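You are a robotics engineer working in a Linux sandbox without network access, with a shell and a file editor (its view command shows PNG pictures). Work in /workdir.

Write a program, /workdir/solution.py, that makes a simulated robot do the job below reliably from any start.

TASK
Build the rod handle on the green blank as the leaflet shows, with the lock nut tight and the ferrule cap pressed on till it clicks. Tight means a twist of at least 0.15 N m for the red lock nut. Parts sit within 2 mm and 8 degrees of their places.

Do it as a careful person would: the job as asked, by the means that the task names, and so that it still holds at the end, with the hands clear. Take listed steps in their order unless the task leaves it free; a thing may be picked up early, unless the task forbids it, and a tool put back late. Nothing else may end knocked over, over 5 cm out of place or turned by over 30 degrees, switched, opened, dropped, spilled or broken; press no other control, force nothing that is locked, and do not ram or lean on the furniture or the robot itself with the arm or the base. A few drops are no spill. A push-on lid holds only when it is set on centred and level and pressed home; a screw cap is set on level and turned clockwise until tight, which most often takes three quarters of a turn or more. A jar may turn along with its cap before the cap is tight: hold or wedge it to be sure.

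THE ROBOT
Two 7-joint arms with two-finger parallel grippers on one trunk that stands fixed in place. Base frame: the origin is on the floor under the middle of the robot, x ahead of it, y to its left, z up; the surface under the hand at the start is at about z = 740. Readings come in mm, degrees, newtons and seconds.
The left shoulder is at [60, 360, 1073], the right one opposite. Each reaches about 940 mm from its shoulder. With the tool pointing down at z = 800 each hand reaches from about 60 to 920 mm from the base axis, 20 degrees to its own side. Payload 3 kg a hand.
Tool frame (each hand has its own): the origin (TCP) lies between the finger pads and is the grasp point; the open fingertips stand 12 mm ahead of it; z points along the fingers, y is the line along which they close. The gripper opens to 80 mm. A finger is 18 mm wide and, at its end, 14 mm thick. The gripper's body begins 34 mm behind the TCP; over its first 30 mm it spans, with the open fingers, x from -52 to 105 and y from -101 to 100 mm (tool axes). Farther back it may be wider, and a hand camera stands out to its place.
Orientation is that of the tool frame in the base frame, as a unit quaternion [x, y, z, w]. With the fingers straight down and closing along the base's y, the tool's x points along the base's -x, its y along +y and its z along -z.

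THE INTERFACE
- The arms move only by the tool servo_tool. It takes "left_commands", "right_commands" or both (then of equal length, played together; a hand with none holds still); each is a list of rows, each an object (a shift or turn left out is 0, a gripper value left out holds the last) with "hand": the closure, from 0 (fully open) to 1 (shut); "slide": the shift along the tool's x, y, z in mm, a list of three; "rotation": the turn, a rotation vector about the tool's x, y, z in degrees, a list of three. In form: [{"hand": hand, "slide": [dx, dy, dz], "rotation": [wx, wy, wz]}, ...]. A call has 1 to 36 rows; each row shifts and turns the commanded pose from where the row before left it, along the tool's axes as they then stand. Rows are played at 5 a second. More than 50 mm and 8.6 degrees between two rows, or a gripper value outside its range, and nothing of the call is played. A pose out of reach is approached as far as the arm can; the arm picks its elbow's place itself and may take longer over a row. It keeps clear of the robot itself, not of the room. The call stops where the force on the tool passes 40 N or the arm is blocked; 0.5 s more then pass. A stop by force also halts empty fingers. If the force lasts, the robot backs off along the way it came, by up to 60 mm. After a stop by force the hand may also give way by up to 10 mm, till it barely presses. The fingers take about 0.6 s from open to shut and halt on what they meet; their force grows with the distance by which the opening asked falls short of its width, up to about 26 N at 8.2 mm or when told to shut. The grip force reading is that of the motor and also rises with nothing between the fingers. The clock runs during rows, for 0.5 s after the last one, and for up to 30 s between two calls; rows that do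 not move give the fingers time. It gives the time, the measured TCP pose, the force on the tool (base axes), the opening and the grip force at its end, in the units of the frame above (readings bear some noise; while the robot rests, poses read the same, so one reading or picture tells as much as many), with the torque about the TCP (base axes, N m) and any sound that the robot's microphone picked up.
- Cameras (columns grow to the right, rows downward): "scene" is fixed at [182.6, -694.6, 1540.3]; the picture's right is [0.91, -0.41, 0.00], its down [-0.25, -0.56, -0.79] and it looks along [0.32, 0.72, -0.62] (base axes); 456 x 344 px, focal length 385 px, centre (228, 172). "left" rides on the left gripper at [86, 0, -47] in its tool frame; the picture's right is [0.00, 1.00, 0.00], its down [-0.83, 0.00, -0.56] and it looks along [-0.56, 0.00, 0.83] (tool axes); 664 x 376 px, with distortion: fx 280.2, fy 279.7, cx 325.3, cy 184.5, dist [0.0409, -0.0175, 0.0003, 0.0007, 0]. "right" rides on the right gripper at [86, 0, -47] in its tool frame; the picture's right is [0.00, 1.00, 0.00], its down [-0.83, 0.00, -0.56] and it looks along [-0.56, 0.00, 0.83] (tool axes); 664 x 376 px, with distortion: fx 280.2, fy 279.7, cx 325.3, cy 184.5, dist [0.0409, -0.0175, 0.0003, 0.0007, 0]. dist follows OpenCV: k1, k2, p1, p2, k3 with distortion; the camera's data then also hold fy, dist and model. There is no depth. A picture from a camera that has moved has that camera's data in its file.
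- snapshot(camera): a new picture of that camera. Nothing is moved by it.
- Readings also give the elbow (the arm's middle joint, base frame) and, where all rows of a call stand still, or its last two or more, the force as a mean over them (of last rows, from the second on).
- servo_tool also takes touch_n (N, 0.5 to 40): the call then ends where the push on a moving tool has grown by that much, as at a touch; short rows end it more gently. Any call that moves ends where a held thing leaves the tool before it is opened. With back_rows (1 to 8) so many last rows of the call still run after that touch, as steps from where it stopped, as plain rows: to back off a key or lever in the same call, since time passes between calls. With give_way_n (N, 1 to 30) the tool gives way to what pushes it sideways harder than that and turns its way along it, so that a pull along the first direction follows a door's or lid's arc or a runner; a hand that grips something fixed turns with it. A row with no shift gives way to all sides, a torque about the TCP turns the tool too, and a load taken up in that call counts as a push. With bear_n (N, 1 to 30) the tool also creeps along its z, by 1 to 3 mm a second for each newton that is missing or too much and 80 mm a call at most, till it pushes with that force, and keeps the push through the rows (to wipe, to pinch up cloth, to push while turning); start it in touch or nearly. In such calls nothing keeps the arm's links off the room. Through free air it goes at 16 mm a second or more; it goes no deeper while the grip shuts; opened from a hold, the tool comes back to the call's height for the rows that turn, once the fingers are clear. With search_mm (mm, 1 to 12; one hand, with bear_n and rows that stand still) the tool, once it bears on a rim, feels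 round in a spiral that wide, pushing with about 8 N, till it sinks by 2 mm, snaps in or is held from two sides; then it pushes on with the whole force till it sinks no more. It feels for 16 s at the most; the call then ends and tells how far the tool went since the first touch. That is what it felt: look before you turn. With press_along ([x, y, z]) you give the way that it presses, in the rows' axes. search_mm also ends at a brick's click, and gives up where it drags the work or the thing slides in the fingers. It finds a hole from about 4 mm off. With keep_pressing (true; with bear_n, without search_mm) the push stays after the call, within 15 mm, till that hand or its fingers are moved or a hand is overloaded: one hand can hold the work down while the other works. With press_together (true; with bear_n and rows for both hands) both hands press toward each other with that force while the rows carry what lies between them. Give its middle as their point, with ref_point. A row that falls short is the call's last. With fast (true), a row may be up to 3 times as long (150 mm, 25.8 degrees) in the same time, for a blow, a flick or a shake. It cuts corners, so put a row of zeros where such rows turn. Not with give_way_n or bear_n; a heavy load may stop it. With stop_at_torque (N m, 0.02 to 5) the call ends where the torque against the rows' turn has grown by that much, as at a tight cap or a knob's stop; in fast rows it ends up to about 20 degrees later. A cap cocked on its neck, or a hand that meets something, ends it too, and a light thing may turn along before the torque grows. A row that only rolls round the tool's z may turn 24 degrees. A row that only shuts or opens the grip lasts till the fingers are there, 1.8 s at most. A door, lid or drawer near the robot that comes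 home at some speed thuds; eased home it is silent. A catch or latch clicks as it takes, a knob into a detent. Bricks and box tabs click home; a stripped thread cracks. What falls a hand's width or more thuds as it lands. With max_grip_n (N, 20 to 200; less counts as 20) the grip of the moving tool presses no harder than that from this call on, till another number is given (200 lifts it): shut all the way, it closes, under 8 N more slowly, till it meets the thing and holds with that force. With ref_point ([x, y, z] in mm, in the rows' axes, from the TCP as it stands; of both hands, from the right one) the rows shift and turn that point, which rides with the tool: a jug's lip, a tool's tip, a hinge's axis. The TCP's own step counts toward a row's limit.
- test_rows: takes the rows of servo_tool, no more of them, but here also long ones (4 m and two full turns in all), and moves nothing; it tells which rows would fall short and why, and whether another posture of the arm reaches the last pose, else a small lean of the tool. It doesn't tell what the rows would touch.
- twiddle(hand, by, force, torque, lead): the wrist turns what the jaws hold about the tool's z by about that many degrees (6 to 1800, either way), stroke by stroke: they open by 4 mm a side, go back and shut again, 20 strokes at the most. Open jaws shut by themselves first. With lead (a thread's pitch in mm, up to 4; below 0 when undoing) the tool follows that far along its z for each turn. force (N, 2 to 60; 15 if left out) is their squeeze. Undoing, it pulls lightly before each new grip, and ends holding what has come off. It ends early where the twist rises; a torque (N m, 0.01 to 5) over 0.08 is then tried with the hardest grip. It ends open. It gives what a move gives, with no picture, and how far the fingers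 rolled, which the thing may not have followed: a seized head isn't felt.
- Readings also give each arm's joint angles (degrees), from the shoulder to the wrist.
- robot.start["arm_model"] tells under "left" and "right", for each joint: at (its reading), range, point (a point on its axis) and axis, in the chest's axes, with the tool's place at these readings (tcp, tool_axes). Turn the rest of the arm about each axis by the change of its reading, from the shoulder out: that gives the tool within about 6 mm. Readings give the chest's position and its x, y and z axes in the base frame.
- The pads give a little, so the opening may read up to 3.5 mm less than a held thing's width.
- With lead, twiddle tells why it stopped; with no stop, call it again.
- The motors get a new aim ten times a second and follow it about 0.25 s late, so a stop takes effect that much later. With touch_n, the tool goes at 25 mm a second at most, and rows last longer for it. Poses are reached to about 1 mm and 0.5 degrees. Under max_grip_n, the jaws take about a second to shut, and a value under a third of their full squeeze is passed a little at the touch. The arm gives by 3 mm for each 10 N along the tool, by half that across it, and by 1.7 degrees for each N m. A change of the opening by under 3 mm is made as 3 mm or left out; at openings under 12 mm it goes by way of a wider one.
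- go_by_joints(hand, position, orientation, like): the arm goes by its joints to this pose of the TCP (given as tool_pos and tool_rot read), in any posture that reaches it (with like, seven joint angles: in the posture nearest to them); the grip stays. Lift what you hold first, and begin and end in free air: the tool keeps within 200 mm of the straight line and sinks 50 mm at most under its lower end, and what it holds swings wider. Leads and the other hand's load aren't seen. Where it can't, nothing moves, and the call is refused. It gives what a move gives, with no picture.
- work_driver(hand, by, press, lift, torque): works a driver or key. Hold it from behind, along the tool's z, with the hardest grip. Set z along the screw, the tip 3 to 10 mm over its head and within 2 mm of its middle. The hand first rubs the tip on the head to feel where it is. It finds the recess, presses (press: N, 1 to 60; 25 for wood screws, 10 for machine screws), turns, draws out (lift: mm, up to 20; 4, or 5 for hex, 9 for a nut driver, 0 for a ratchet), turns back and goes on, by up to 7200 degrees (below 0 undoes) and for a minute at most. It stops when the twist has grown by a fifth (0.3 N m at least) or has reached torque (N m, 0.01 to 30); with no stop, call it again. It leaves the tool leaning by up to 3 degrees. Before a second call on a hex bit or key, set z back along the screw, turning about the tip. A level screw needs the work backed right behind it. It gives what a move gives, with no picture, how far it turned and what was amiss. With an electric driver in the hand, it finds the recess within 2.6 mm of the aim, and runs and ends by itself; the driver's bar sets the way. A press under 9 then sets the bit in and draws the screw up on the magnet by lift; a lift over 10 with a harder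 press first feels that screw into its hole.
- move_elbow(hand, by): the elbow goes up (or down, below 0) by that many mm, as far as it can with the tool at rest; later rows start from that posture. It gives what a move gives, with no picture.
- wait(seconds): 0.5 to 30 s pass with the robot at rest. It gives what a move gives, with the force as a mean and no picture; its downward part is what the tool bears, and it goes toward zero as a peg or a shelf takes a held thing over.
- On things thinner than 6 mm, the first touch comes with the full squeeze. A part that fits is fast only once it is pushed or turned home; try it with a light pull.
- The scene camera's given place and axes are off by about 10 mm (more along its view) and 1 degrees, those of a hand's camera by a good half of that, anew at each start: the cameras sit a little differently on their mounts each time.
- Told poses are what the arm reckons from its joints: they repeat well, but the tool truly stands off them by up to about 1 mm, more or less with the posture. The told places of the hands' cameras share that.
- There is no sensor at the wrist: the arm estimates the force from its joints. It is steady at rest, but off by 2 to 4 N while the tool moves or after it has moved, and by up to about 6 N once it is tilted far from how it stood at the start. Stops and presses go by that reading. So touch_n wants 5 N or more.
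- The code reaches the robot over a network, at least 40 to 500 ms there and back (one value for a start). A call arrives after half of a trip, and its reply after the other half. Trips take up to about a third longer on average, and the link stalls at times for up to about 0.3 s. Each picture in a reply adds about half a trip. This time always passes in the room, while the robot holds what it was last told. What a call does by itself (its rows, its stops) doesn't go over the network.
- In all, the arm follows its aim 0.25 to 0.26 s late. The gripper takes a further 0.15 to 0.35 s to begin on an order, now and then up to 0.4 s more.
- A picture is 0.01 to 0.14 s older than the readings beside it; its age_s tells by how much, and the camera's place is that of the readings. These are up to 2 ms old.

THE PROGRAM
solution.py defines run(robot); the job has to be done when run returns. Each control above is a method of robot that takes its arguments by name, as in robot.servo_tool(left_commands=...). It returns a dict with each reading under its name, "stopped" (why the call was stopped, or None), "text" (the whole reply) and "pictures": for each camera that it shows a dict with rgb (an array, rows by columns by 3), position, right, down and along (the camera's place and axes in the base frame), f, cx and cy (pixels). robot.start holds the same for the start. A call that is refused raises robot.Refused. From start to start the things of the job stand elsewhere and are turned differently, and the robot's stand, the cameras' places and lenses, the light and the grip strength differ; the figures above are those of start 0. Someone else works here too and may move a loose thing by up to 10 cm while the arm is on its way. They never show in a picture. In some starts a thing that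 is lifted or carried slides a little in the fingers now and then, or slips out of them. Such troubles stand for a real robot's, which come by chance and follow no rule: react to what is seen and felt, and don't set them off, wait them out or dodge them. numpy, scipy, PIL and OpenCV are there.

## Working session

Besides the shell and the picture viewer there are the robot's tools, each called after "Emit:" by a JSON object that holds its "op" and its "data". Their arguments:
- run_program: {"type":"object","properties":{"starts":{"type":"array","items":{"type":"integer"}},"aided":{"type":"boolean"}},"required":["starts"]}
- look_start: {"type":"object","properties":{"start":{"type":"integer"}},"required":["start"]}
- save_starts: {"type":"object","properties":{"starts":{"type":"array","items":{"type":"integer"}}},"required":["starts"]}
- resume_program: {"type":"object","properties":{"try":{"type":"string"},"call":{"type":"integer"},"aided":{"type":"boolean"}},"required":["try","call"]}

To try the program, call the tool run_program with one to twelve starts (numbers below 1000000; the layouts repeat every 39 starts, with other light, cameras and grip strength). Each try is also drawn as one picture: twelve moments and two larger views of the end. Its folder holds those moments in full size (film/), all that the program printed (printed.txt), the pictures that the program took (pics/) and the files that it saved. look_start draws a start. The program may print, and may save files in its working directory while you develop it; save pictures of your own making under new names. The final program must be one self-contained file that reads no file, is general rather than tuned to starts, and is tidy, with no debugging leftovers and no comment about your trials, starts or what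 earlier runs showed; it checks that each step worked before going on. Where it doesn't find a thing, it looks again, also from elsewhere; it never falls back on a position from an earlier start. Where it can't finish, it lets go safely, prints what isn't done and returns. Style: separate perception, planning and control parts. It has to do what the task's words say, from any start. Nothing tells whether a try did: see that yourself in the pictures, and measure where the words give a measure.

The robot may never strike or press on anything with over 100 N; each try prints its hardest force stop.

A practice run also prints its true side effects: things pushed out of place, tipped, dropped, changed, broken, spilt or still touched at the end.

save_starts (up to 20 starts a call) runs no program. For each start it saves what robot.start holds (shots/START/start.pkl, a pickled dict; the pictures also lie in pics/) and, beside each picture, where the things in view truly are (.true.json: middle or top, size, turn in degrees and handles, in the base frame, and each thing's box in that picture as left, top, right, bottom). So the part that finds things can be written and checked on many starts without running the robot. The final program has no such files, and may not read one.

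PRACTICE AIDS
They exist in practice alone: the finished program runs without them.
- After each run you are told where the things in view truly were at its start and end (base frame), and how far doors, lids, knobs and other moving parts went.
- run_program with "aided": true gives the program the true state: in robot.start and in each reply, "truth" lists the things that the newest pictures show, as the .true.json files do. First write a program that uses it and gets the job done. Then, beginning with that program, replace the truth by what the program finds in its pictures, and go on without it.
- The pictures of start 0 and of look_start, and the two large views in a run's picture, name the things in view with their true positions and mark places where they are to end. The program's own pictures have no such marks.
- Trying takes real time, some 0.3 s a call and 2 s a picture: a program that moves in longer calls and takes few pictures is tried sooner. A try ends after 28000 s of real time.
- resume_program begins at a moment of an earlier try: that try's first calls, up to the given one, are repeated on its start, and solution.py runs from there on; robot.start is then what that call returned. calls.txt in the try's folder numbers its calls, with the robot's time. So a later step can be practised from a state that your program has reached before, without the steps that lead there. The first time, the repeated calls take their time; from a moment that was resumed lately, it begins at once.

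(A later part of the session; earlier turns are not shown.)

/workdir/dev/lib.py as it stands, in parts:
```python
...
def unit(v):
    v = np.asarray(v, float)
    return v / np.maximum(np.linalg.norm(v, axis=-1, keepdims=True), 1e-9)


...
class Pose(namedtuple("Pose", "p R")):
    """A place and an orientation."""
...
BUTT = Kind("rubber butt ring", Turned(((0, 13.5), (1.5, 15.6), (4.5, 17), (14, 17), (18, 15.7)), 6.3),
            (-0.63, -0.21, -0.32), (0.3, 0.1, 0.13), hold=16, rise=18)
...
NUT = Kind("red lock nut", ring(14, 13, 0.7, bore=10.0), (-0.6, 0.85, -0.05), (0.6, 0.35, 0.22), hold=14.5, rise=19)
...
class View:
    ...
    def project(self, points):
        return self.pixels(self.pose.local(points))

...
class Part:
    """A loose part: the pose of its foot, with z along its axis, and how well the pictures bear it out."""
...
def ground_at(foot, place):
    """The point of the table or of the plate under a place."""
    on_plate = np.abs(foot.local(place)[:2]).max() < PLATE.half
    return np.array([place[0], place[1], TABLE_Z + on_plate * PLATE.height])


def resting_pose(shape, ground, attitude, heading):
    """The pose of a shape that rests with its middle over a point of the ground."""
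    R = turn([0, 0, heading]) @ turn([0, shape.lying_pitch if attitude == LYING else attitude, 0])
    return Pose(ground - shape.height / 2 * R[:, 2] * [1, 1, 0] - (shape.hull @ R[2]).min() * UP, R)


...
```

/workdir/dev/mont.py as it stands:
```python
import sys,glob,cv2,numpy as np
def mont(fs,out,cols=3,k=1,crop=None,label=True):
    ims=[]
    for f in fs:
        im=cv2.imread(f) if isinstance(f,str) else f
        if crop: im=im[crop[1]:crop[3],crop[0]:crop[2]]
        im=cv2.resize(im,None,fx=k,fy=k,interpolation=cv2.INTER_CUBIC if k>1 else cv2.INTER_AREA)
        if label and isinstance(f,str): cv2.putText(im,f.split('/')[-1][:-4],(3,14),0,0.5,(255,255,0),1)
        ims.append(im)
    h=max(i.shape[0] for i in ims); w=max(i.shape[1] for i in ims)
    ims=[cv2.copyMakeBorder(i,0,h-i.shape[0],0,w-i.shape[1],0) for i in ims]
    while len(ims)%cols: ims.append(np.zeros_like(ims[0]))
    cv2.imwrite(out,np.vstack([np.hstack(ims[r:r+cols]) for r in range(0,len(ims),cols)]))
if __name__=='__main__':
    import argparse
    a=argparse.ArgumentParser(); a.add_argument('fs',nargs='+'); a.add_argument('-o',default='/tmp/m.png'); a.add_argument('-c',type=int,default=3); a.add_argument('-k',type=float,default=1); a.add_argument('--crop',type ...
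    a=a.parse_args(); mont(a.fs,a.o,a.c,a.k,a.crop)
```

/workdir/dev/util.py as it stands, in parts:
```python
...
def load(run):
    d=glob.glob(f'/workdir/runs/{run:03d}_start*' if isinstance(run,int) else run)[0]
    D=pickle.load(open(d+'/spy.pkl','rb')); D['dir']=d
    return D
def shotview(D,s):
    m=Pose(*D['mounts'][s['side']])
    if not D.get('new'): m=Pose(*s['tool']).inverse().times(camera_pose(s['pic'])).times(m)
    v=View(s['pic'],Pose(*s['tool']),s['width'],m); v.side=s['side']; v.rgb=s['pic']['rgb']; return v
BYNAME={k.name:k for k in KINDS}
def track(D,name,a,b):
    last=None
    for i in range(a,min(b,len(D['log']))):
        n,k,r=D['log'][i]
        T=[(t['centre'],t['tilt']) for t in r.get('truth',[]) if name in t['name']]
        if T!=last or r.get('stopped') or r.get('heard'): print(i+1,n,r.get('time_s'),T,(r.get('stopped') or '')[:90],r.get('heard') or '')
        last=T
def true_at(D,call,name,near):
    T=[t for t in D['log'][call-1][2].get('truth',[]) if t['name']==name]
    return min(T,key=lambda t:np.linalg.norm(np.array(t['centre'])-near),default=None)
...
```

Emit:
{"op": "run_program", "data": {"starts": [17,41,47,55], "aided": true}}

```text
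start 17: the program ran to its end; ended at 1251 s after 510 calls; force stops 0; side effects: rh cork4 on the floor; picture: runs/026_start17/film.png
truly, at the start (base frame, mm): rubber butt ring middle [679.0, 284.0, 749.0], turned 146.0 degrees; pale cork ring middle [822.0, 114.0, 746.0], turned 159.0 degrees; dark cork ring middle [729.0, 201.0, 746.0], turned 122.0 degrees; pale cork ring middle [654.0, -99.0, 746.0], turned 9.0 degrees; pale cork ring middle [656.0, 401.0, 746.0], turned 29.0 degrees; dark cork ring middle [810.0, 0.0, 746.0], turned 78.0 degrees; pale cork ring middle [465.0, 140.0, 746.0], turned 148.0 degrees; gold trim ring middle [580.0, 384.0, 744.0], turned 141.0 degrees; reel seat middle [799.0, 167.0, 777.0], turned -169.0 degrees; sliding hood middle [855.0, -160.0, 747.0], turned -81.0 degrees; tapered fore grip middle [750.0, -76.0, 757.0], turned -21.0 degrees; winding check middle [488.0, -100.0, 744.0], turned 37.0 degrees; red lock nut middle [567.0, 80.0, 746.0], turned -34.0 degrees; yellow ferrule cap middle [651.0, -9.0, 749.0], turned -49.0 degrees
truly, at the end (base frame, mm): rubber butt ring middle [715.0, 70.0, 775.0], turned 88.0 degrees; pale cork ring middle [714.0, 70.0, 828.0], turned -141.0 degrees; dark cork ring middle [715.0, 71.0, 803.0], turned 129.0 degrees; pale cork ring middle [715.0, 70.0, 816.0], turned 9.0 degrees; dark cork ring middle [715.0, 71.0, 841.0], turned 78.0 degrees; pale cork ring middle [715.0, 71.0, 790.0], turned 113.0 degrees; gold trim ring middle [580.0, 384.0, 744.0], turned 141.0 degrees; reel seat middle [799.0, 167.0, 777.0], turned -169.0 degrees; sliding hood middle [855.0, -160.0, 747.0], turned -81.0 degrees; tapered fore grip middle [750.0, -76.0, 757.0],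 turned -21.0 degrees; winding check middle [488.0, -100.0, 744.0], turned 37.0 degrees; red lock nut middle [567.0, 80.0, 746.0], turned -34.0 degrees; yellow ferrule cap middle [651.0, -9.0, 749.0], turned -49.0 degrees
left 10 calls 510 pics 183 cpu 452 touches 1 ['[45] MISHAP drop', '[94] MISHAP the left arm was stopped on its way up: stopped in row 6 (left hand): the held', '[179] MISHAP drop', '[333] MISHAP no pale cork ring was found within reach', '[375] MISHAP no pale cork ring was found within reach']

start 41: the program ran to its end; ended at 1983 s after 818 calls; force stops 0; side effects: none; picture: runs/026_start41/film.png
truly, at the start (base frame, mm): rubber butt ring middle [726.0, -124.0, 749.0], turned 87.0 degrees; pale cork ring middle [651.0, 68.0, 746.0], turned -142.0 degrees; dark cork ring middle [748.0, 101.0, 746.0], turned -13.0 degrees; pale cork ring middle [567.0, -65.0, 746.0], turned 37.0 degrees; pale cork ring middle [768.0, 179.0, 746.0], turned 51.0 degrees; dark cork ring middle [591.0, 77.0, 746.0], turned 164.0 degrees; pale cork ring middle [569.0, 157.0, 746.0], turned 160.0 degrees; gold trim ring middle [793.0, -86.0, 744.0], turned -90.0 degrees; reel seat middle [665.0, -166.0, 777.0], turned -30.0 degrees; sliding hood middle [671.0, 136.0, 747.0], turned 98.0 degrees; tapered fore grip middle [613.0, -145.0, 757.0], turned 110.0 degrees; winding check middle [565.0, -163.0, 744.0], turned -1.0 degrees; red lock nut middle [487.0, 26.0, 746.0], turned -180.0 degrees; yellow ferrule cap middle [588.0, -378.0, 749.0], turned 167.0 degrees
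truly, at the end (base frame, mm): rubber butt ring middle [665.0, -30.0, 775.0], turned 0.0 degrees; pale cork ring middle [665.0, -30.0, 828.0], turned -143.0 degrees; dark cork ring middle [665.0, -30.0, 841.0], turned -28.0 degrees; pale cork ring middle [665.0, -30.0, 815.0], turned 14.0 degrees; pale cork ring middle [665.0, -30.0, 853.0], turned -21.0 degrees; dark cork ring middle [665.0, -30.0, 803.0], turned 165.0 degrees; pale cork ring middle [665.0, -30.0, 790.0], turned 144.0 degrees; gold trim ring middle [665.0, -30.0, 863.0], turned -120.0 degrees; reel seat middle [665.0, -30.0, 904.0], turned -31.0 degrees; sliding hood middle [665.0, -30.0, 916.0], turned 114.0 degrees; tapered fore grip middle [613.0, -145.0, 757.0], turned 110.0 degrees; winding check middle [565.0, -163.0, 744.0], turned -1.0 degrees; red lock nut middle [665.0, -30.0, 929.0], turned 149.0 degrees; yellow ferrule cap middle [826.0, -662.0, 749.0], turned -138.0 degrees
left 6 calls 818 pics 297 cpu 501 touches 1 ['[37] MISHAP drop', '[130] MISHAP drop', '[255] MISHAP drop', '[379] MISHAP drop', '[522] MISHAP the red lock nut was no longer there']

start 47: the program ran to its end; ended at 1421 s after 638 calls; force stops 0; side effects: none; picture: runs/026_start47/film.png
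truly, at the start (base frame, mm): rubber butt ring middle [553.0, -37.0, 749.0], turned -141.0 degrees; pale cork ring middle [663.0, -39.0, 746.0], turned 151.0 degrees; dark cork ring middle [803.0, 65.0, 746.0], turned -79.0 degrees; pale cork ring middle [642.0, 220.0, 746.0], turned -92.0 degrees; pale cork ring middle [565.0, 362.0, 746.0], turned 124.0 degrees; dark cork ring middle [720.0, 294.0, 746.0], turned -24.0 degrees; pale cork ring middle [538.0, 127.0, 746.0], turned 91.0 degrees; gold trim ring middle [623.0, 352.0, 744.0], turned 96.0 degrees; reel seat middle [469.0, 111.0, 777.0], turned -129.0 degrees; sliding hood middle [611.0, -223.0, 747.0], turned -121.0 degrees; tapered fore grip middle [804.0, -140.0, 757.0], turned 69.0 degrees; winding check middle [719.0, 126.0, 744.0], turned -83.0 degrees; red lock nut middle [482.0, 18.0, 746.0], turned -11.0 degrees; yellow ferrule cap middle [641.0, -274.0, 749.0], turned 132.0 degrees
truly, at the end (base frame, mm): rubber butt ring middle [615.0, 70.0, 775.0], turned 61.0 degrees; pale cork ring middle [615.0, 70.0, 853.0], turned 163.0 degrees; dark cork ring middle [615.0, 70.0, 841.0], turned -97.0 degrees; pale cork ring middle [615.0, 70.0, 815.0], turned 69.0 degrees; pale cork ring middle [615.0, 70.0, 790.0], turned 124.0 degrees; dark cork ring middle [615.0, 70.0, 803.0], turned -29.0 degrees; pale cork ring middle [615.0, 70.0, 828.0], turned 73.0 degrees; gold trim ring middle [615.0, 71.0, 864.0], turned 50.0 degrees; reel seat middle [615.0, 71.0, 905.0], turned 120.0 degrees; sliding hood middle [615.0, 71.0, 916.0], turned -19.0 degrees; tapered fore grip middle [651.0, -322.0, 753.0], turned 169.0 degrees; winding check middle [719.0, 126.0, 744.0], turned -83.0 degrees; red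 lock nut middle [615.0, 71.0, 929.0], turned -60.0 degrees; yellow ferrule cap middle [641.0, -274.0, 749.0], turned 132.0 degrees
left 4 calls 637 pics 147 cpu 120 touches 1 ['[37] MISHAP drop', '[57] MISHAP the left arm was stopped: stopped (left hand): the held thing left the tool; t', '[98] MISHAP drop', '[265] MISHAP drop', '[327] MISHAP the right arm was stopped on its way up: stopped in row 11 (right hand): the ']

start 55: the program ran to its end; ended at 1006 s after 498 calls; force stops 0; side effects: none; picture: runs/026_start55/film.png
truly, at the start (base frame, mm): rubber butt ring middle [707.0, -89.0, 749.0], turned -147.0 degrees; pale cork ring middle [602.0, -48.0, 746.0], turned -169.0 degrees; dark cork ring middle [479.0, 78.0, 746.0], turned -142.0 degrees; pale cork ring middle [742.0, -164.0, 746.0], turned -115.0 degrees; pale cork ring middle [713.0, -16.0, 746.0], turned 41.0 degrees; dark cork ring middle [690.0, 106.0, 746.0], turned 85.0 degrees; pale cork ring middle [376.0, -175.0, 746.0], turned -162.0 degrees; gold trim ring middle [544.0, -371.0, 744.0], turned 2.0 degrees; reel seat middle [638.0, -417.0, 777.0], turned -139.0 degrees; sliding hood middle [549.0, -437.0, 747.0], turned 174.0 degrees; tapered fore grip middle [552.0, -293.0, 757.0], turned 33.0 degrees; winding check middle [503.0, -126.0, 744.0], turned -117.0 degrees; red lock nut middle [481.0, -552.0, 746.0], turned 97.0 degrees; yellow ferrule cap middle [715.0, -223.0, 749.0], turned -153.0 degrees; leaflet middle [902.0, -18.0, 873.0], turned -87.0 degrees
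truly, at the end (base frame, mm): rubber butt ring middle [615.0, -180.0, 775.0], turned -116.0 degrees; pale cork ring middle [615.0, -180.0, 790.0], turned 169.0 degrees; dark cork ring middle [615.0, -180.0, 803.0], turned 172.0 degrees; pale cork ring middle [615.0, -180.0, 853.0], turned -127.0 degrees; pale cork ring middle [615.0, -180.0, 815.0], turned -8.0 degrees; dark cork ring middle [615.0, -180.0, 841.0], turned 24.0 degrees; pale cork ring middle [615.0, -180.0, 828.0], turned -18.0 degrees; gold trim ring middle [615.0, -180.0, 864.0], turned 177.0 degrees; reel seat middle [615.0, -179.0, 905.0], turned -148.0 degrees; sliding hood middle [615.0, -179.0, 916.0], turned 97.0 degrees; tapered fore grip middle [615.0, -180.0, 959.0], turned 35.0 degrees; winding check middle [615.0, -180.0, 980.0], turned -117.0 degrees; red lock nut middle [615.0, -179.0, 929.0], turned 121.0 degrees; yellow ferrule cap middle [615.0, -180.0, 1008.0], turned -153.0 degrees
left 0 calls 498 pics 90 cpu 46 touches 3 ['[120] MISHAP drop', '[207] MISHAP drop', '[269] MISHAP drop']
```

```bash
cd /workdir; grep -v "again\|  grip\|  sag\|  down" runs/026_start41/notes.txt | cut -c1-250 | tail -62
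```

```text
[642] red lock nut 90 right cost 3.2 leeway 219 (-1, -28)
[643]    seen 90 [-0.8  1.3  0. ] 0.28
[647] MISHAP the fingers met something on their way to the red lock nut
[656] parts 3 of 4 ['red lock nut', 'yellow ferrule cap'] [('yellow ferrule cap', 0, array([ 821. , -649.7,  749. ]), 0.34)]
[663] parts 4 of 4 ['red lock nut', 'yellow ferrule cap'] [('red lock nut', 90, array([ 602.3, -848.9,  754. ]), 0.36), ('yellow ferrule cap', 180, array([ 827.1, -661.3,  749. ]), 0.33)]
[670] parts 4 of 4 ['red lock nut', 'yellow ferrule cap'] [('red lock nut', 90, array([ 602.3, -848.9,  754. ]), 0.36), ('yellow ferrule cap', 180, array([ 827.3, -661.5,  749. ]), 0.33)]
[677] parts 4 of 4 ['yellow ferrule cap'] [('red lock nut', 90, array([ 601.4, -847.8,  754. ]), 0.38), ('yellow ferrule cap', 180, array([ 827.3, -661.5,  749. ]), 0.33)]
[679] red lock nut 90 right cost 6.3 leeway 215 (179, 56)
[680]    seen 90 [-7.1 -5.5  0. ] 0.28
[683] red lock nut 90 right cost 5.8 leeway 230 (-166, 56)
[684]    seen 0 [-6.2  0.2 -7.5] 0.17
[684] MISHAP the red lock nut was no longer there
[693] parts 3 of 4 ['red lock nut', 'yellow ferrule cap'] [('yellow ferrule cap', 0, array([ 821.2, -648.8,  749. ]), 0.31)]
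[701] parts 4 of 4 ['red lock nut', 'yellow ferrule cap'] [('yellow ferrule cap', 180, array([ 826.9, -661.3,  749. ]), 0.37), ('red lock nut', 90, array([ 602.3, -818.6,  754. ]), np.float64(0.34))]
[708] parts 4 of 4 ['red lock nut', 'yellow ferrule cap'] [('yellow ferrule cap', 180, array([ 826.9, -661.4,  749. ]), 0.35), ('red lock nut', 90, array([ 602.3, -818.6,  754. ]), np.float64(0.34))]
[715] parts 4 of 4 ['yellow ferrule cap'] [('red lock nut', 90, array([ 602.1, -818.7,  754. ]), np.float64(0.4)), ('yellow ferrule cap', 180, array([ 827. , -661.5,  749. ]), 0.35)]
[717] red lock nut 90 right cost 3.2 leeway 209 (1, -28)
[718]    seen 0 [-3.7 -3.4 -7.5] 0.29
[721] red lock nut 0 right cost 0.4 leeway 218 (30, 0)
[722]    seen 90 [2.8 1.5 7.5] 0.30
[725] red lock nut 90 right cost 3.0 leeway 216 (13, -28)
[726]    seen 90 [1.5 5.8 0. ] 0.27
[726] MISHAP the red lock nut did not rest as it was seen to
[735] parts 2 of 4 ['red lock nut', 'yellow ferrule cap'] []
[742] parts 4 of 4 ['red lock nut', 'yellow ferrule cap'] [('red lock nut', 90, array([ 604.1, -793.6,  754. ]), np.float64(0.35)), ('yellow ferrule cap', 180, array([ 827.1, -661.4,  749. ]), 0.34)]
[749] parts 4 of 4 ['red lock nut', 'yellow ferrule cap'] [('red lock nut', 90, array([ 604.1, -793.6,  754. ]), np.float64(0.35)), ('yellow ferrule cap', 180, array([ 827.3, -661.5,  749. ]), 0.34)]
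[756] parts 4 of 4 ['yellow ferrule cap'] [('red lock nut', 90, array([ 601.9, -819. ,  754. ]), np.float64(0.39)), ('yellow ferrule cap', 180, array([ 827.3, -661.8,  749. ]), 0.36)]
[758] red lock nut 90 right cost 3.2 leeway 209 (-1, -28)
[759]    seen 0 [-5.6 -2.7 -7.5] 0.31
[762] red lock nut 0 right cost 0.4 leeway 220 (30, 0)
[763]    seen 0 [6.9 4.5 0. ] 0.28
[767] MISHAP the fingers met something on their way to the red lock nut
[776] parts 2 of 4 ['red lock nut', 'yellow ferrule cap'] []
[784] parts 3 of 4 ['red lock nut', 'yellow ferrule cap'] [('yellow ferrule cap', 180, array([ 827.3, -661.4,  749. ]), 0.34)]
[791] parts 3 of 4 ['red lock nut', 'yellow ferrule cap'] [('yellow ferrule cap', 180, array([ 827.2, -661.5,  749. ]), 0.32)]
[798] parts 4 of 4 ['yellow ferrule cap'] [('red lock nut', 90, array([ 602.8, -826.9,  754. ]), np.float64(0.41)), ('yellow ferrule cap', 180, array([ 827.2, -661.6,  749. ]), 0.34)]
[800] red lock nut 90 right cost 6.3 leeway 212 (180, 56)
[801]    seen 90 [-7.2 -2.4  0. ] 0.28
[804] red lock nut 90 right cost 3.4 leeway 213 (-16, -28)
[805]    seen 90 [0.7 1.  0. ] 0.28
[809] MISHAP the fingers met something on their way to the red lock nut
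[818] tilts {'butt ring': 180, 'cork ring': 180, ' lock nut': 180, 'rrule cap': 180}
[818] Traceback (most recent call last):
  File "solution.py", line 2096, in run
    work(job)
    ~~~~^^^^^
  File "solution.py", line 2127, in work
    try: job.build()
         ~~~~~~~~~^^
  File "solution.py", line 2064, in build
    while s.steps: s.steps[0].action(); del s.steps[0]
                   ~~~~~~~~~~~~~~~~~^^
  File "solution.py", line 1905, in put_on
    if self.advance(to_do):
       ~~~~~~~~~~~~^^^^^^^
  File "solution.py", line 1892, in advance
    if self.pick_up(transfer.part, transfer.routes):
       ~~~~~~~~~~~~^^^^^^^^^^^^^^^^^^^^^^^^^^^^^^^^
  File "solution.py", line 1793, in pick_up
    raise Mishap(f"the fingers met something on their way to the {kind.name}")
<run_path>.Mishap: the fingers met something on their way to the red lock nut
```

```bash
cd /workdir; grep -v "again\|  grip\|  sag\|  down\|inspect 0.0" runs/026_start47/notes.txt | cut -c1-220 | tail -75
```

```text
[235] gold trim ring 0 left cost 0.3 leeway 115 (-45, 0)
[236]    seen 0 [-0.  -0.8  0. ] 0.69
[255] reel seat 0 left cost 0.2 leeway 37 (-90, 0)
[256]    seen 0 [-0.  -0.3  0. ] 0.63
[265] DROP reel seat [556.7 305.  840.2] 81.78069457905842
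[265] MISHAP drop
[275] parts 6 of 6 [] [('reel seat', 90, array([549.2, 291.4, 751.9]), 0.42)]
[277] reel seat 90 left cost 5.6 leeway 55 (-120, 52)
[278]    seen 90 [-0.5 -0.5  0. ] 0.61
[287]    set down (0,) [360.    0.  799.1] (165, -40) [ 0.6 -0.3  0.7] None
[297] parts 6 of 6 [] []
[299] reel seat 0 left cost 0.5 leeway 107 (0, 0)
[300]    seen 0 [0.6 0.7 0. ] 0.67
[320] sliding hood 0 right cost 0.3 leeway 21 (75, 0)
[321]    seen 0 [-0.3  1.1  0. ] 0.65
[327] MISHAP the right arm was stopped on its way up: stopped in row 11 (right hand): the held thing left the tool; the commanded pose is now the measured one
[338] parts 5 of 5 [] []
[340] sliding hood 0 right cost 0.2 leeway 123 (30, 0)
[341]    seen 0 [-0.3  0.6  0. ] 0.77
[360] red lock nut 0 right cost 0.1 leeway 23 (105, 0)
[361]    seen 0 [-0.6  0.3  0. ] 0.78
[386] holder right 26.3
[478] twists [ 3.  3.  0.  0.  1.  9. -2.  2.  2.  1.  1. -2.  6. -3.  2.  0.  2. -1. 13. 20. 21.  8. 15.]
[486]    nut 0.9389576939669881 0.4120167965638501
[490] tapered fore grip 0 right cost 0.6 leeway 109 (120, 0)
[491]    seen 0 [-0.  -0.2  0. ] 0.67
[497] refused go_by_joints it found no way there; nothing moved
[501] DROP tapered fore grip [ 648.3 -409.2  850.4] 101.10167743135804
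[501] MISHAP drop
[511] parts 2 of 3 ['tapered fore grip'] []
[518] parts 3 of 3 [] [('tapered fore grip', 90, array([ 667.4, -342.8,  752.7]), 0.47)]
[520] tapered fore grip 90 right cost 4.5 leeway 27 (-105, -28)
[521]    seen 90 [-0.8 -0.2  0. ] 0.67
[526] MISHAP the fingers did not close on the tapered fore grip
[536] parts 2 of 3 ['tapered fore grip'] []
[544] parts 3 of 3 [] [('tapered fore grip', 90, array([ 672.5, -343.4,  752.7]), 0.48)]
[546] tapered fore grip 90 right cost 6.5 leeway 9 (77, 52)
[547]    seen 90 [-0.3  0.4  0. ] 0.66
[552] MISHAP the fingers did not close on the tapered fore grip
[562] parts 2 of 3 ['tapered fore grip'] []
[569] parts 3 of 3 [] [('tapered fore grip', 90, array([ 671.9, -343.3,  752.7]), 0.46)]
[571] tapered fore grip 90 right cost 10.5 leeway 28 (-103, -28)
[572]    seen 90 [-0.6 -0.2  0. ] 0.65
[577] MISHAP the fingers did not close on the tapered fore grip
[587] parts 2 of 3 ['tapered fore grip'] []
[595] parts 3 of 3 [] [('tapered fore grip', 90, array([ 666.6, -341.8,  752.7]), 0.46)]
[597] tapered fore grip 90 right cost 12.5 leeway 9 (74, 52)
[598]    seen 90 [-0.2  0.4  0. ] 0.67
[603] MISHAP the fingers did not close on the tapered fore grip
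[613] parts 2 of 3 ['tapered fore grip'] []
[620] parts 3 of 3 [] [('tapered fore grip', 90, array([ 666.3, -341.5,  752.7]), 0.47)]
[622] tapered fore grip 90 right cost 16.5 leeway 26 (-106, -28)
[623]    seen 90 [-0.6 -0.2  0. ] 0.57
[628] MISHAP the fingers did not close on the tapered fore grip
[637] tilts {'fore grip': 96}
[637] Traceback (most recent call last):
  File "solution.py", line 2096, in run
    work(job)
    ~~~~^^^^^
  File "solution.py", line 2127, in work
    try: job.build()
         ~~~~~~~~~^^
  File "solution.py", line 2064, in build
    while s.steps: s.steps[0].action(); del s.steps[0]
                   ~~~~~~~~~~~~~~~~~^^
  File "solution.py", line 1905, in put_on
    if self.advance(to_do):
       ~~~~~~~~~~~~^^^^^^^
  File "solution.py", line 1892, in advance
    if self.pick_up(transfer.part, transfer.routes):
       ~~~~~~~~~~~~^^^^^^^^^^^^^^^^^^^^^^^^^^^^^^^^
  File "solution.py", line 1797, in pick_up
    raise Mishap(f"the fingers did not close on the {kind.name}")
<run_path>.Mishap: the fingers did not close on the tapered fore grip
```

```bash
cd /workdir; grep "  grip" runs/026_start47/notes.txt | tail -5; grep -v "again\|  grip\|  sag\|inspect 0.0" runs/026_start41/notes.txt | cut -c1-200 | head -128 | grep -v "seen 0 \|  down" 
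```

```text
[526]    grip [-0.1 -0.3 -0.2] 21.1
[552]    grip [-0.2 -0.7 -0.3] 21.2
[577]    grip [ 0.  -0.6  0.1] 21.1
[603]    grip [-0.1 -0.5 -0.4] 21.7
[628]    grip [-0.4 -0.6  0.1] 21.2
[7] plate 0.7693523873157659
[16] left [-6.2 -2.3  1. ] [665. -29. 740.] [89. 62. 56.]
[25] right [-1.  -1.  -4.3] [664.8 -29.6 740. ] [93. 62. 80.]
[25] parts 14 of 14 [] []
[27] rubber butt ring 0 right cost 1.0 leeway 16 (75, 0)
[37] DROP rubber butt ring [ 521.  -313.3  848. ] 97.83670464820986
[37] MISHAP drop
[47] parts 14 of 14 [] [('yellow ferrule cap', 0, array([ 821.8, -651.2,  749. ]), 0.4)]
[49] rubber butt ring 0 right cost 0.3 leeway 162 (-30, 0)
[50]    seen 90 [-2.2  1.4  8. ] 0.41
[53] rubber butt ring 90 right cost 3.6 leeway 125 (61, -28)
[54]    seen 90 [-0.1  0.6  0. ] 0.54
[57] rubber butt ring 90 right cost 3.1 leeway 139 (47, -28)
[58]    seen 90 [0.1 0.1 0. ] 0.57
[67]    set down (0,) [360.    0.  756.6] (90, 56) [ 0.6 -0.1  0.9] stopped in row 14 (right hand): the force on the tool changed by as much as was asked; the commanded pose now lies on the row's line
[77] parts 14 of 14 [] [('yellow ferrule cap', 0, array([ 821.1, -649.3,  749. ]), 0.39)]
[79] rubber butt ring 0 right cost 0.5 leeway 55 (75, 0)
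[91]    touch at [-0.3 -0.1 -2.9]
[100] pale cork ring 0 right cost 0.3 leeway 17 (30, 0)
[120] dark cork ring 0 right cost 0.2 leeway 16 (0, 0)
[130] DROP dark cork ring [ 535.5 -161.   838.8] 73.01678691221436
[130] MISHAP drop
[140] parts 12 of 12 ['yellow ferrule cap'] [('yellow ferrule cap', 0, array([ 820.9, -648.5,  749. ]), 0.33)]
[148] parts 12 of 12 ['yellow ferrule cap'] [('yellow ferrule cap', 180, array([ 827.2, -661.6,  749. ]), 0.35)]
[155] parts 12 of 12 ['yellow ferrule cap'] [('yellow ferrule cap', 0, array([ 819.7, -651.4,  749. ]), 0.34)]
[162] parts 12 of 12 ['yellow ferrule cap'] [('yellow ferrule cap', 0, array([ 820.9, -649. ,  749. ]), 0.34)]
[164] dark cork ring 0 right cost 0.4 leeway 18 (30, 0)
[184] pale cork ring 0 right cost 0.1 leeway 24 (0, 0)
[204] pale cork ring 0 right cost 0.3 leeway 15 (-60, 0)
[225] dark cork ring 0 left cost 0.5 leeway 15 (-15, 0)
[245] pale cork ring 0 left cost 0.2 leeway 40 (15, 0)
[255] DROP pale cork ring [570.9 151.1 827. ] 92.63508748273712
[255] MISHAP drop
[265] parts 8 of 8 ['yellow ferrule cap'] [('yellow ferrule cap', 0, array([ 821.2, -649.2,  749. ]), 0.3)]
[272] parts 8 of 8 ['yellow ferrule cap'] [('yellow ferrule cap', 180, array([ 827.1, -661.7,  749. ]), 0.33)]
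[279] parts 8 of 8 ['yellow ferrule cap'] [('yellow ferrule cap', 180, array([ 827.2, -661.7,  749. ]), 0.31)]
[286] parts 8 of 8 ['yellow ferrule cap'] [('yellow ferrule cap', 180, array([ 827.3, -661.7,  749. ]), 0.33)]
[288] pale cork ring 0 left cost 0.3 leeway 89 (-60, 0)
[309] gold trim ring 0 right cost 4.4 leeway 14 (15, -16)
[329] reel seat 0 right cost 0.1 leeway 30 (-45, 0)
[349] sliding hood 0 right cost 0.7 leeway 50 (-30, 0)
[369] red lock nut 0 right cost 0.1 leeway 92 (0, 0)
[379] DROP red lock nut [ 667.5 -155.7  830.6] 90.98907466536855
[379] MISHAP drop
[389] parts 4 of 4 ['yellow ferrule cap'] [('red lock nut', 90, array([ 672.8, -148.1,  754. ]), 0.45), ('yellow ferrule cap', 0, array([ 820.3, -649.2,  749. ]), 0.33)]
[396] parts 4 of 4 ['yellow ferrule cap'] [('red lock nut', 90, array([ 672.6, -147.8,  754. ]), 0.47), ('yellow ferrule cap', 180, array([ 827. , -661.4,  749. ]), 0.35)]
[403] parts 4 of 4 ['yellow ferrule cap'] [('red lock nut', 90, array([ 672.6, -148.2,  754. ]), 0.45), ('yellow ferrule cap', 0, array([ 820.5, -650.6,  749. ]), 0.34)]
[410] parts 4 of 4 ['yellow ferrule cap'] [('red lock nut', 90, array([ 672.6, -148.2,  754. ]), 0.45), ('yellow ferrule cap', 180, array([ 827. , -661.6,  749. ]), 0.33)]
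[412] red lock nut 90 right cost 5.6 leeway 7 (-121, -16)
[413]    seen 90 [-0.3  0.2  0. ] 0.81
[422]    set down (0,) [460.    0.  756.6] (180, 56) [ 0.5 -0.   0.8] stopped in row 14 (right hand): the force on the tool changed by as much as was asked; the commanded pose now lies on the row's li
[432] parts 4 of 4 ['yellow ferrule cap'] [('yellow ferrule cap', 0, array([ 821.2, -649.1,  749. ]), 0.35)]
[440] parts 4 of 4 ['yellow ferrule cap'] [('yellow ferrule cap', 180, array([ 826.9, -661.2,  749. ]), 0.34)]
[447] parts 4 of 4 ['yellow ferrule cap'] [('yellow ferrule cap', 0, array([ 820.2, -650.2,  749. ]), 0.33)]
[454] parts 4 of 4 ['yellow ferrule cap'] [('yellow ferrule cap', 0, array([ 820.3, -650.1,  749. ]), 0.33)]
[456] red lock nut 0 left cost 0.4 leeway 68 (-90, 0)
[482]    inspect None
[491] parts 3 of 4 ['red lock nut', 'yellow ferrule cap'] [('yellow ferrule cap', 0, array([ 822. , -650.5,  749. ]), 0.32)]
[498] parts 4 of 4 ['red lock nut', 'yellow ferrule cap'] [('yellow ferrule cap', 180, array([ 826.7, -660.9,  749. ]), 0.36), ('red lock nut', 90, array([ 604.7, -834.1,  754. ]), 0.32)]
[505] parts 4 of 4 ['red lock nut', 'yellow ferrule cap'] [('yellow ferrule cap', 180, array([ 826.8, -661.1,  749. ]), 0.33), ('red lock nut', 90, array([ 604.7, -834.1,  754. ]), 0.32)]
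[512] parts 4 of 4 ['yellow ferrule cap'] [('red lock nut', 90, array([ 604.4, -872.2,  754. ]), 0.4), ('yellow ferrule cap', 180, array([ 827. , -661.3,  749. ]), 0.34)]
[514] red lock nut 90 right cost 3.2 leeway 225 (-1, -28)
[518] red lock nut 0 right cost 0.4 leeway 216 (-15, 0)
[522] MISHAP the red lock nut was no longer there
[531] parts 3 of 4 ['red lock nut', 'yellow ferrule cap'] [('yellow ferrule cap', 0, array([ 821.4, -649.8,  749. ]), 0.34)]
[539] parts 4 of 4 ['red lock nut', 'yellow ferrule cap'] [('red lock nut', 90, array([ 605.1, -832.3,  754. ]), 0.34), ('yellow ferrule cap', 180, array([ 827. , -661.4,  749. ]), 0.33)]
[546] parts 4 of 4 ['red lock nut', 'yellow ferrule cap'] [('red lock nut', 90, array([ 605.1, -832.3,  754. ]), 0.34), ('yellow ferrule cap', 180, array([ 827.3, -661.7,  749. ]), 0.32)]
[553] parts 4 of 4 ['yellow ferrule cap'] [('red lock nut', 90, array([ 604.7, -833.3,  754. ]), 0.39), ('yellow ferrule cap', 180, array([ 827.4, -661.9,  749. ]), 0.32)]
[555] red lock nut 90 right cost 3.2 leeway 210 (0, -28)
[559] red lock nut 0 right cost 0.4 leeway 217 (0, 0)
[564] MISHAP the fingers met something on their way to the red lock nut
[573] parts 3 of 4 ['red lock nut'] [('yellow ferrule cap', 0, array([ 821.7, -649.3,  749. ]), 0.41)]
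[580] parts 4 of 4 ['yellow ferrule cap'] [('red lock nut', 90, array([ 605.8, -845.9,  754. ]), 0.38), ('yellow ferrule cap', 180, array([ 827.3, -661.5,  749. ]), 0.34)]
[587] parts 4 of 4 ['yellow ferrule cap'] [('red lock nut', 90, array([ 605.8, -845.9,  754. ]), 0.38), ('yellow ferrule cap', 0, array([ 820.7, -649.5,  749. ]), 0.34)]
[594] parts 4 of 4 ['yellow ferrule cap'] [('red lock nut', 90, array([ 605.2, -845.3,  754. ]), 0.39), ('yellow ferrule cap', 0, array([ 820.7, -649.5,  749. ]), 0.34)]
[596] red lock nut 90 right cost 3.2 leeway 210 (-1, -28)
[600] red lock nut 0 right cost 0.4 leeway 217 (30, 0)
[601]    seen 90 [3.7 2.7 7.5] 0.34
[604] red lock nut 90 right cost 3.0 leeway 208 (-2, -28)
[605]    seen 90 [-0.8 -0.7  0. ] 0.29
[609] MISHAP the fingers met something on their way to the red lock nut
[618] parts 3 of 4 ['red lock nut', 'yellow ferrule cap'] [('yellow ferrule cap', 0, array([ 821.5, -649.3,  749. ]), 0.33)]
[626] parts 4 of 4 ['red lock nut', 'yellow ferrule cap'] [('red lock nut', 90, array([ 601.2, -862.5,  754. ]), 0.35), ('yellow ferrule cap', 180, array([ 827.3, -661.5,  749. ]), 0.32)]
[633] parts 4 of 4 ['red lock nut', 'yellow ferrule cap'] [('red lock nut', 90, array([ 601.2, -862.5,  754. ]), 0.35), ('yellow ferrule cap', 180, array([ 827.2, -661.6,  749. ]), 0.32)]
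[640] parts 4 of 4 ['yellow ferrule cap'] [('red lock nut', 90, array([ 600.9, -863.3,  754. ]), 0.4), ('yellow ferrule cap', 0, array([ 820.5, -650.6,  749. ]), 0.33)]
[642] red lock nut 90 right cost 3.2 leeway 219 (-1, -28)
[643]    seen 90 [-0.8  1.3  0. ] 0.28
[647] MISHAP the fingers met something on their way to the red lock nut
[656] parts 3 of 4 ['red lock nut', 'yellow ferrule cap'] [('yellow ferrule cap', 0, array([ 821. , -649.7,  749. ]), 0.34)]
[663] parts 4 of 4 ['red lock nut', 'yellow ferrule cap'] [('red lock nut', 90, array([ 602.3, -848.9,  754. ]), 0.36), ('yellow ferrule cap', 180, array([ 827.1, -661.3,  749. ]), 0.33)]
[670] parts 4 of 4 ['red lock nut', 'yellow ferrule cap'] [('red lock nut', 90, array([ 602.3, -848.9,  754. ]), 0.36), ('yellow ferrule cap', 180, array([ 827.3, -661.5,  749. ]), 0.33)]
[677] parts 4 of 4 ['yellow ferrule cap'] [('red lock nut', 90, array([ 601.4, -847.8,  754. ]), 0.38), ('yellow ferrule cap', 180, array([ 827.3, -661.5,  749. ]), 0.33)]
[679] red lock nut 90 right cost 6.3 leeway 215 (179, 56)
[680]    seen 90 [-7.1 -5.5  0. ] 0.28
[683] red lock nut 90 right cost 5.8 leeway 230 (-166, 56)
[684] MISHAP the red lock nut was no longer there
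```

```bash
cd /workdir
grep -v "again\|  grip\|  sag\|inspect 0.0\|  down" runs/026_start17/notes.txt | cut -c1-170 | sed -n '4,48p'; grep "DROP\|MISH\|set down\| 90 \| 180 \|tilts\|inspect [1-9N]" runs/026_start55/notes.txt | cut -c1-150; head -42 runs/026_start47/notes.txt | grep "DROP\|MISH\|set down\| 90 \| 180 \|tilts\|inspect [1-9N]" | cut -c1-150
cat > /tmp/v.py <<'E'
from util import *
D=load('runs/026_start41'); ims=[]
for s in D['shots']:
    if s['tag']=='look_closely' and s['loc']['part'][0] in (NUT.name,BUTT.name) and s['call']<500:
        v=shotview(D,s); name,pose=s['loc']['part']; part=Part(BYNAME[name],Pose(*pose)); c=v.project(part.middle).astype(int)
        T=true_at(D,s['call']-1,name,part.middle); print(s['call'],name,T and (T['tilt'],T['yaw']))
        g=(255*(np.asarray(v.rgb)/255.)**0.6).astype(np.uint8); g=np.pad(g,((60,60),(60,60),(0,0)))
        ims.append(cv2.resize(np.ascontiguousarray(g[c[1]:c[1]+120,c[0]:c[0]+120,::-1]),None,fx=4,fy=4,interpolation=cv2.INTER_CUBIC))
ims+=[0*ims[0]]*(-len(ims)%4)
cv2.imwrite('/tmp/m.png',np.vstack([np.hstack(ims[i:i+4]) for i in range(0,len(ims),4)]))
E
dev/py /tmp/v.py
```

```text
[26] parts 13 of 14 ['gold trim ring'] [('yellow ferrule cap', 0, array([651.2,  -8.3, 749. ]), 0.39)]
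[33] parts 14 of 14 [] []
[35] rubber butt ring 0 left cost 0.3 leeway 55 (-30, 0)
[36]    seen 0 [-0.1 -0.3  0. ] 0.53
[45] DROP rubber butt ring [615.7 322.8 831.5] 88.13776871181508
[45] MISHAP drop
[55] parts 12 of 14 ['rubber butt ring', 'pale cork ring', 'gold trim ring'] [('yellow ferrule cap', 0, array([651.4,  -8.4, 749. ]), 0.44), ('rubber butt ring', 0, array
[63] parts 13 of 14 ['pale cork ring'] [('rubber butt ring', 90, array([690.3, 381. , 757. ]), 0.57)]
[70] parts 13 of 14 ['pale cork ring'] [('rubber butt ring', 90, array([690. , 380.3, 757. ]), 0.56)]
[77] parts 13 of 14 ['pale cork ring'] [('rubber butt ring', 90, array([690.1, 380.8, 757. ]), 0.54)]
[79] rubber butt ring 90 left cost 4.3 leeway 38 (84, -28)
[80]    seen 90 [-0.3 -1.8  0. ] 0.45
[83] rubber butt ring 90 left cost 4.2 leeway 40 (-93, -28)
[84]    seen 90 [0.4 2.2 0. ] 0.53
[87] rubber butt ring 90 left cost 4.8 leeway 36 (80, -28)
[88]    seen 90 [-0.3 -0.6  0. ] 0.40
[94] MISHAP the left arm was stopped on its way up: stopped in row 6 (left hand): the held thing left the tool; the commanded pose is now the measured one
[105] parts 12 of 14 ['pale cork ring', 'gold trim ring'] []
[112] parts 13 of 14 ['pale cork ring'] []
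[119] parts 13 of 14 ['pale cork ring'] []
[126] parts 13 of 14 ['pale cork ring'] []
[128] rubber butt ring 0 left cost 0.4 leeway 73 (-15, 0)
[129]    seen 0 [-0.1 -0.2  0. ] 0.63
[140]    touch at [-0.1  0.5 -2. ]
[149] pale cork ring 0 left cost 0.2 leeway 41 (-105, 0)
[150]    seen 0 [-0.3 -0.4  0. ] 0.72
[169] dark cork ring 0 left cost 0.3 leeway 14 (-75, 0)
[170]    seen 0 [-0.4 -0.4  0. ] 0.68
[179] DROP dark cork ring [585.5 318.1 826.8] 80.11424149235167
[179] MISHAP drop
[189] parts 10 of 12 ['pale cork ring', 'gold trim ring'] []
[197] parts 11 of 12 ['pale cork ring'] []
[204] parts 11 of 12 ['pale cork ring'] []
[211] parts 11 of 12 ['pale cork ring'] []
[213] dark cork ring 0 left cost 0.2 leeway 36 (-60, 0)
[214]    seen 0 [ 0.6 -0.7  0. ] 0.71
[244]    inspect None
[247] pale cork ring 0 left cost 0.3 leeway 15 (-60, 0)
[248]    seen 0 [-0.1 -1.1  0. ] 0.70
[277]    inspect None
[281] pale cork ring 0 left cost 8.3 leeway 5 (-40, -12)
[282]    seen 0 [ 0.3 -0.8  0. ] 0.66
[302] dark cork ring 0 right cost 2.9 leeway 18 (0, -16)
[303]    seen 0 [0.4 0.4 0. ] 0.70
[333]    inspect None
[120] DROP pale cork ring [ 510.6 -237.8  852.8] 94.88776605219833
[120] MISHAP drop
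[207] DROP gold trim ring [ 500.6 -319.9  842.6] 74.38196016900571
[207] MISHAP drop
[269] DROP sliding hood [ 551.  -294.3  824.3] 94.29231394135104
[269] MISHAP drop
[498] tilts {'cork ring': 180}
[37] DROP rubber butt ring [604.6 324.9 851.9] 70.22181625492765
[37] MISHAP drop
[49] rubber butt ring 90 left cost 6.1 leeway 5 (-135, -28)
[50]    seen 90 [ 0.1 -0.2  0. ] 0.51
[57] MISHAP the left arm was stopped: stopped (left hand): the held thing left the tool; the commanded pose is now the measured one
[98] DROP pale cork ring [634.2 250.7 833.7] 99.3578475611891
[98] MISHAP drop
28 rubber butt ring (0, 87.0)
50 rubber butt ring (90, -38.0)
54 rubber butt ring (90, -38.0)
58 rubber butt ring (90, -38.0)
80 rubber butt ring (180, 45.0)
370 red lock nut (0, -180.0)
413 red lock nut (90, 150.0)
457 red lock nut (180, 179.0)
```

View /tmp/m.png

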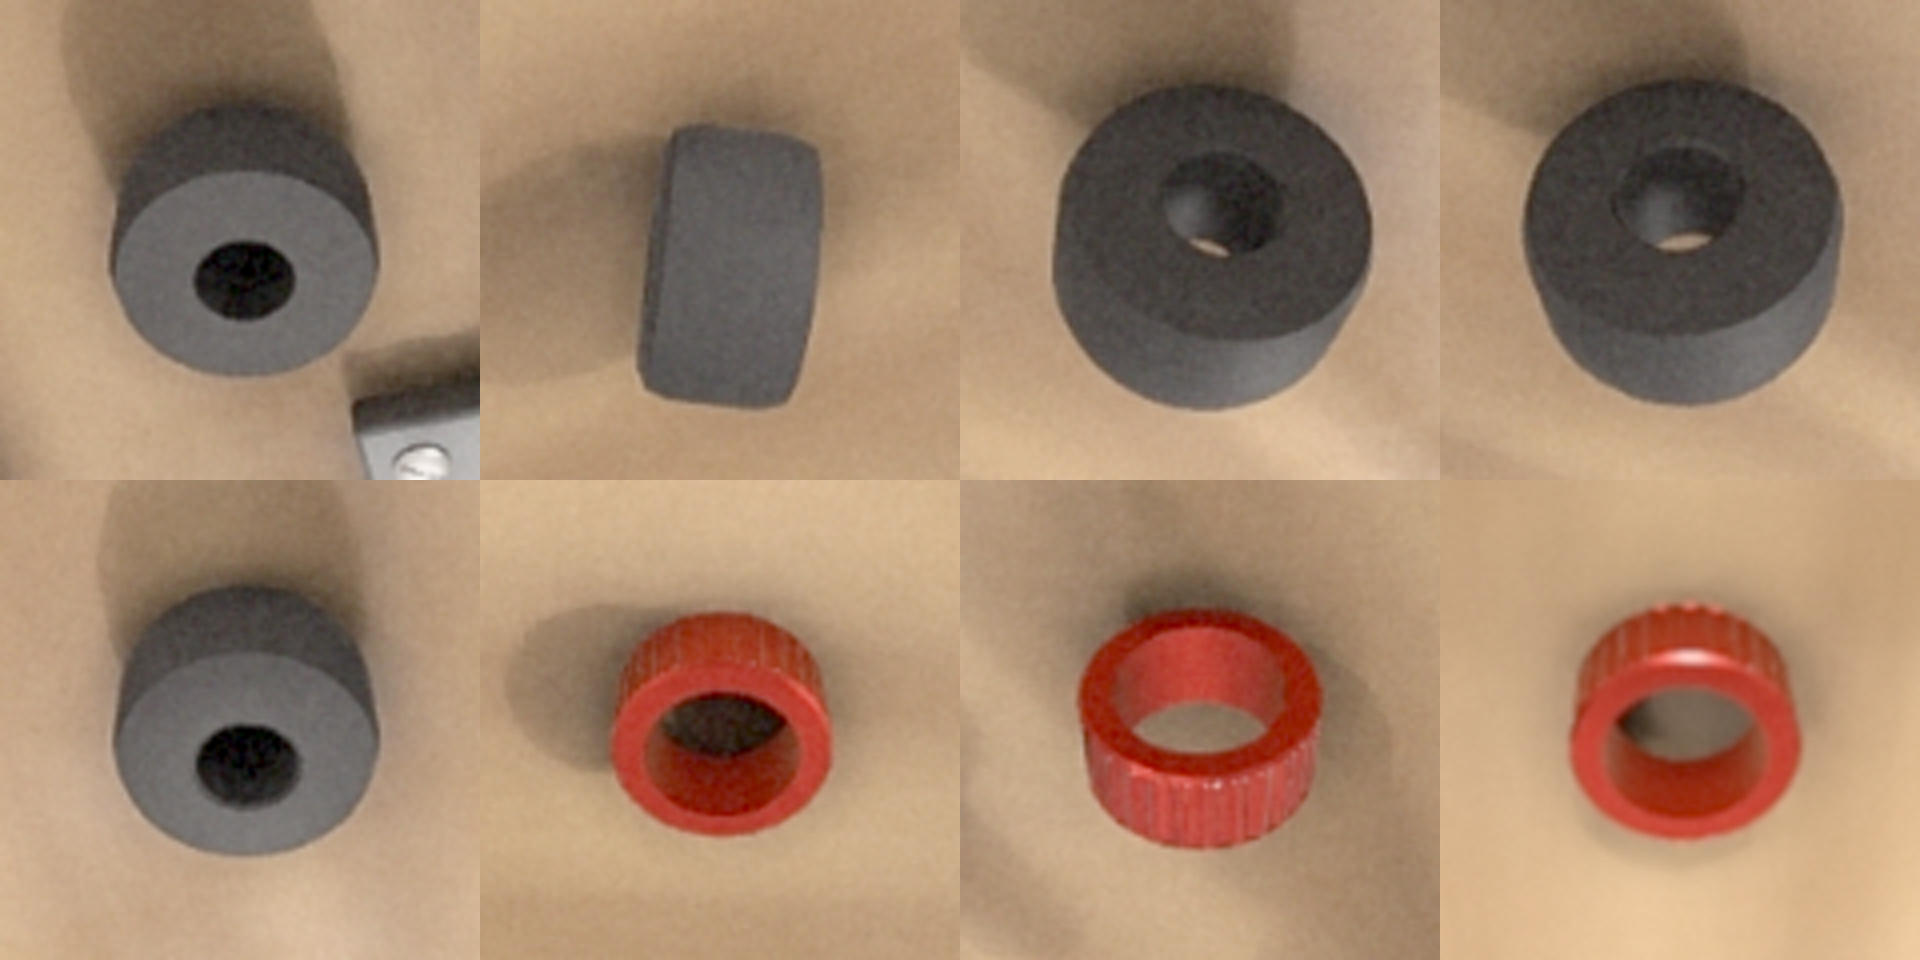

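```bash
cd /workdir; cat > /tmp/v.py <<'E'
from util import *
ims=[]
def crop(v,c,r=45,k=7):
    g=(255*(np.asarray(v.rgb)/255.)**0.6).astype(np.uint8); g=np.pad(g,((r,r),(r,r),(0,0)))
    return cv2.resize(np.ascontiguousarray(g[c[1]:c[1]+2*r,c[0]:c[0]+2*r,::-1]),None,fx=k,fy=k,interpolation=cv2.INTER_CUBIC)
S=[]
for d in ('026_start41','026_start17','026_start47','023_start69','026_start55'):
    D=load('runs/'+d); foot=Pose(*D['feet']['left'])
    for s in D['shots']:
        if s['tag']=='look_closely' and s['loc']['part'][0]==BUTT.name: mid=Part(BUTT,Pose(*s['loc']['part'][1])).middle
        elif s['tag']=='work' and 'place' in s['loc']: mid=s['loc']['place'][0]
        else: continue
        TT=[t for n,k,r in D['log'][:s['call']] for t in r.get('truth',[]) if t['name']==BUTT.name]
        T=TT[-1]
        if np.linalg.norm(np.array(T['centre'])-mid)>12: continue
        att=int(round(T['tilt']/90)*90); v=shotview(D,s)
        pose=resting_pose(BUTT.shape,ground_at(foot,np.array(T['centre'])),att,T['yaw']+90)
        S.append((d,s['call'],att,T,v,pose))
import pickle
for d,call,att,T,v,pose in S:
    if att==90:
        a=unit(v.pose.p-T['centre']); print(d,call,T['yaw'],'view angle to axis',round(np.degrees(np.arccos(abs(a@pose.R[:,2])))))
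        ims.append(crop(v,v.project(np.array(T['centre'])).astype(int),k=5))
ims+=[0*ims[0]]*(-len(ims)%4)
cv2.imwrite('/tmp/m.png',np.vstack([np.hstack(ims[i:i+4]) for i in range(0,len(ims),4)]))
D=load('runs/026_start41'); track(D,'nut',455,475)
E
dev/py /tmp/v.py
```

```text
026_start41 50 -38.0 view angle to axis 85
026_start41 54 -38.0 view angle to axis 34
026_start41 58 -38.0 view angle to axis 33
026_start17 80 173.0 view angle to axis 30
026_start17 84 173.0 view angle to axis 31
026_start17 88 173.0 view angle to axis 30
026_start47 50 135.0 view angle to axis 30
023_start69 181 60.0 view angle to axis 81
023_start69 185 60.0 view angle to axis 90
456 servo_tool 1080.1 [([461.0, 0.0, 746.0], 180)]  
462 servo_tool 1088.2 [([461.0, 0.0, 747.0], 180)]  
463 servo_tool 1091.1 [([460.0, 0.0, 1084.0], 180)]  
464 go_by_joints 1093.4 [([665.0, -30.0, 1084.0], 180)]  
465 servo_tool 1096.6 [([665.0, -29.0, 1042.0], 180)]  
467 servo_tool 1098.9 [([665.0, -29.0, 1028.0], 180)]  
468 servo_tool 1102.0 [([665.0, -29.0, 978.0], 180)]  
469 servo_tool 1104.5 [([665.0, -30.0, 929.0], 180)]  
```

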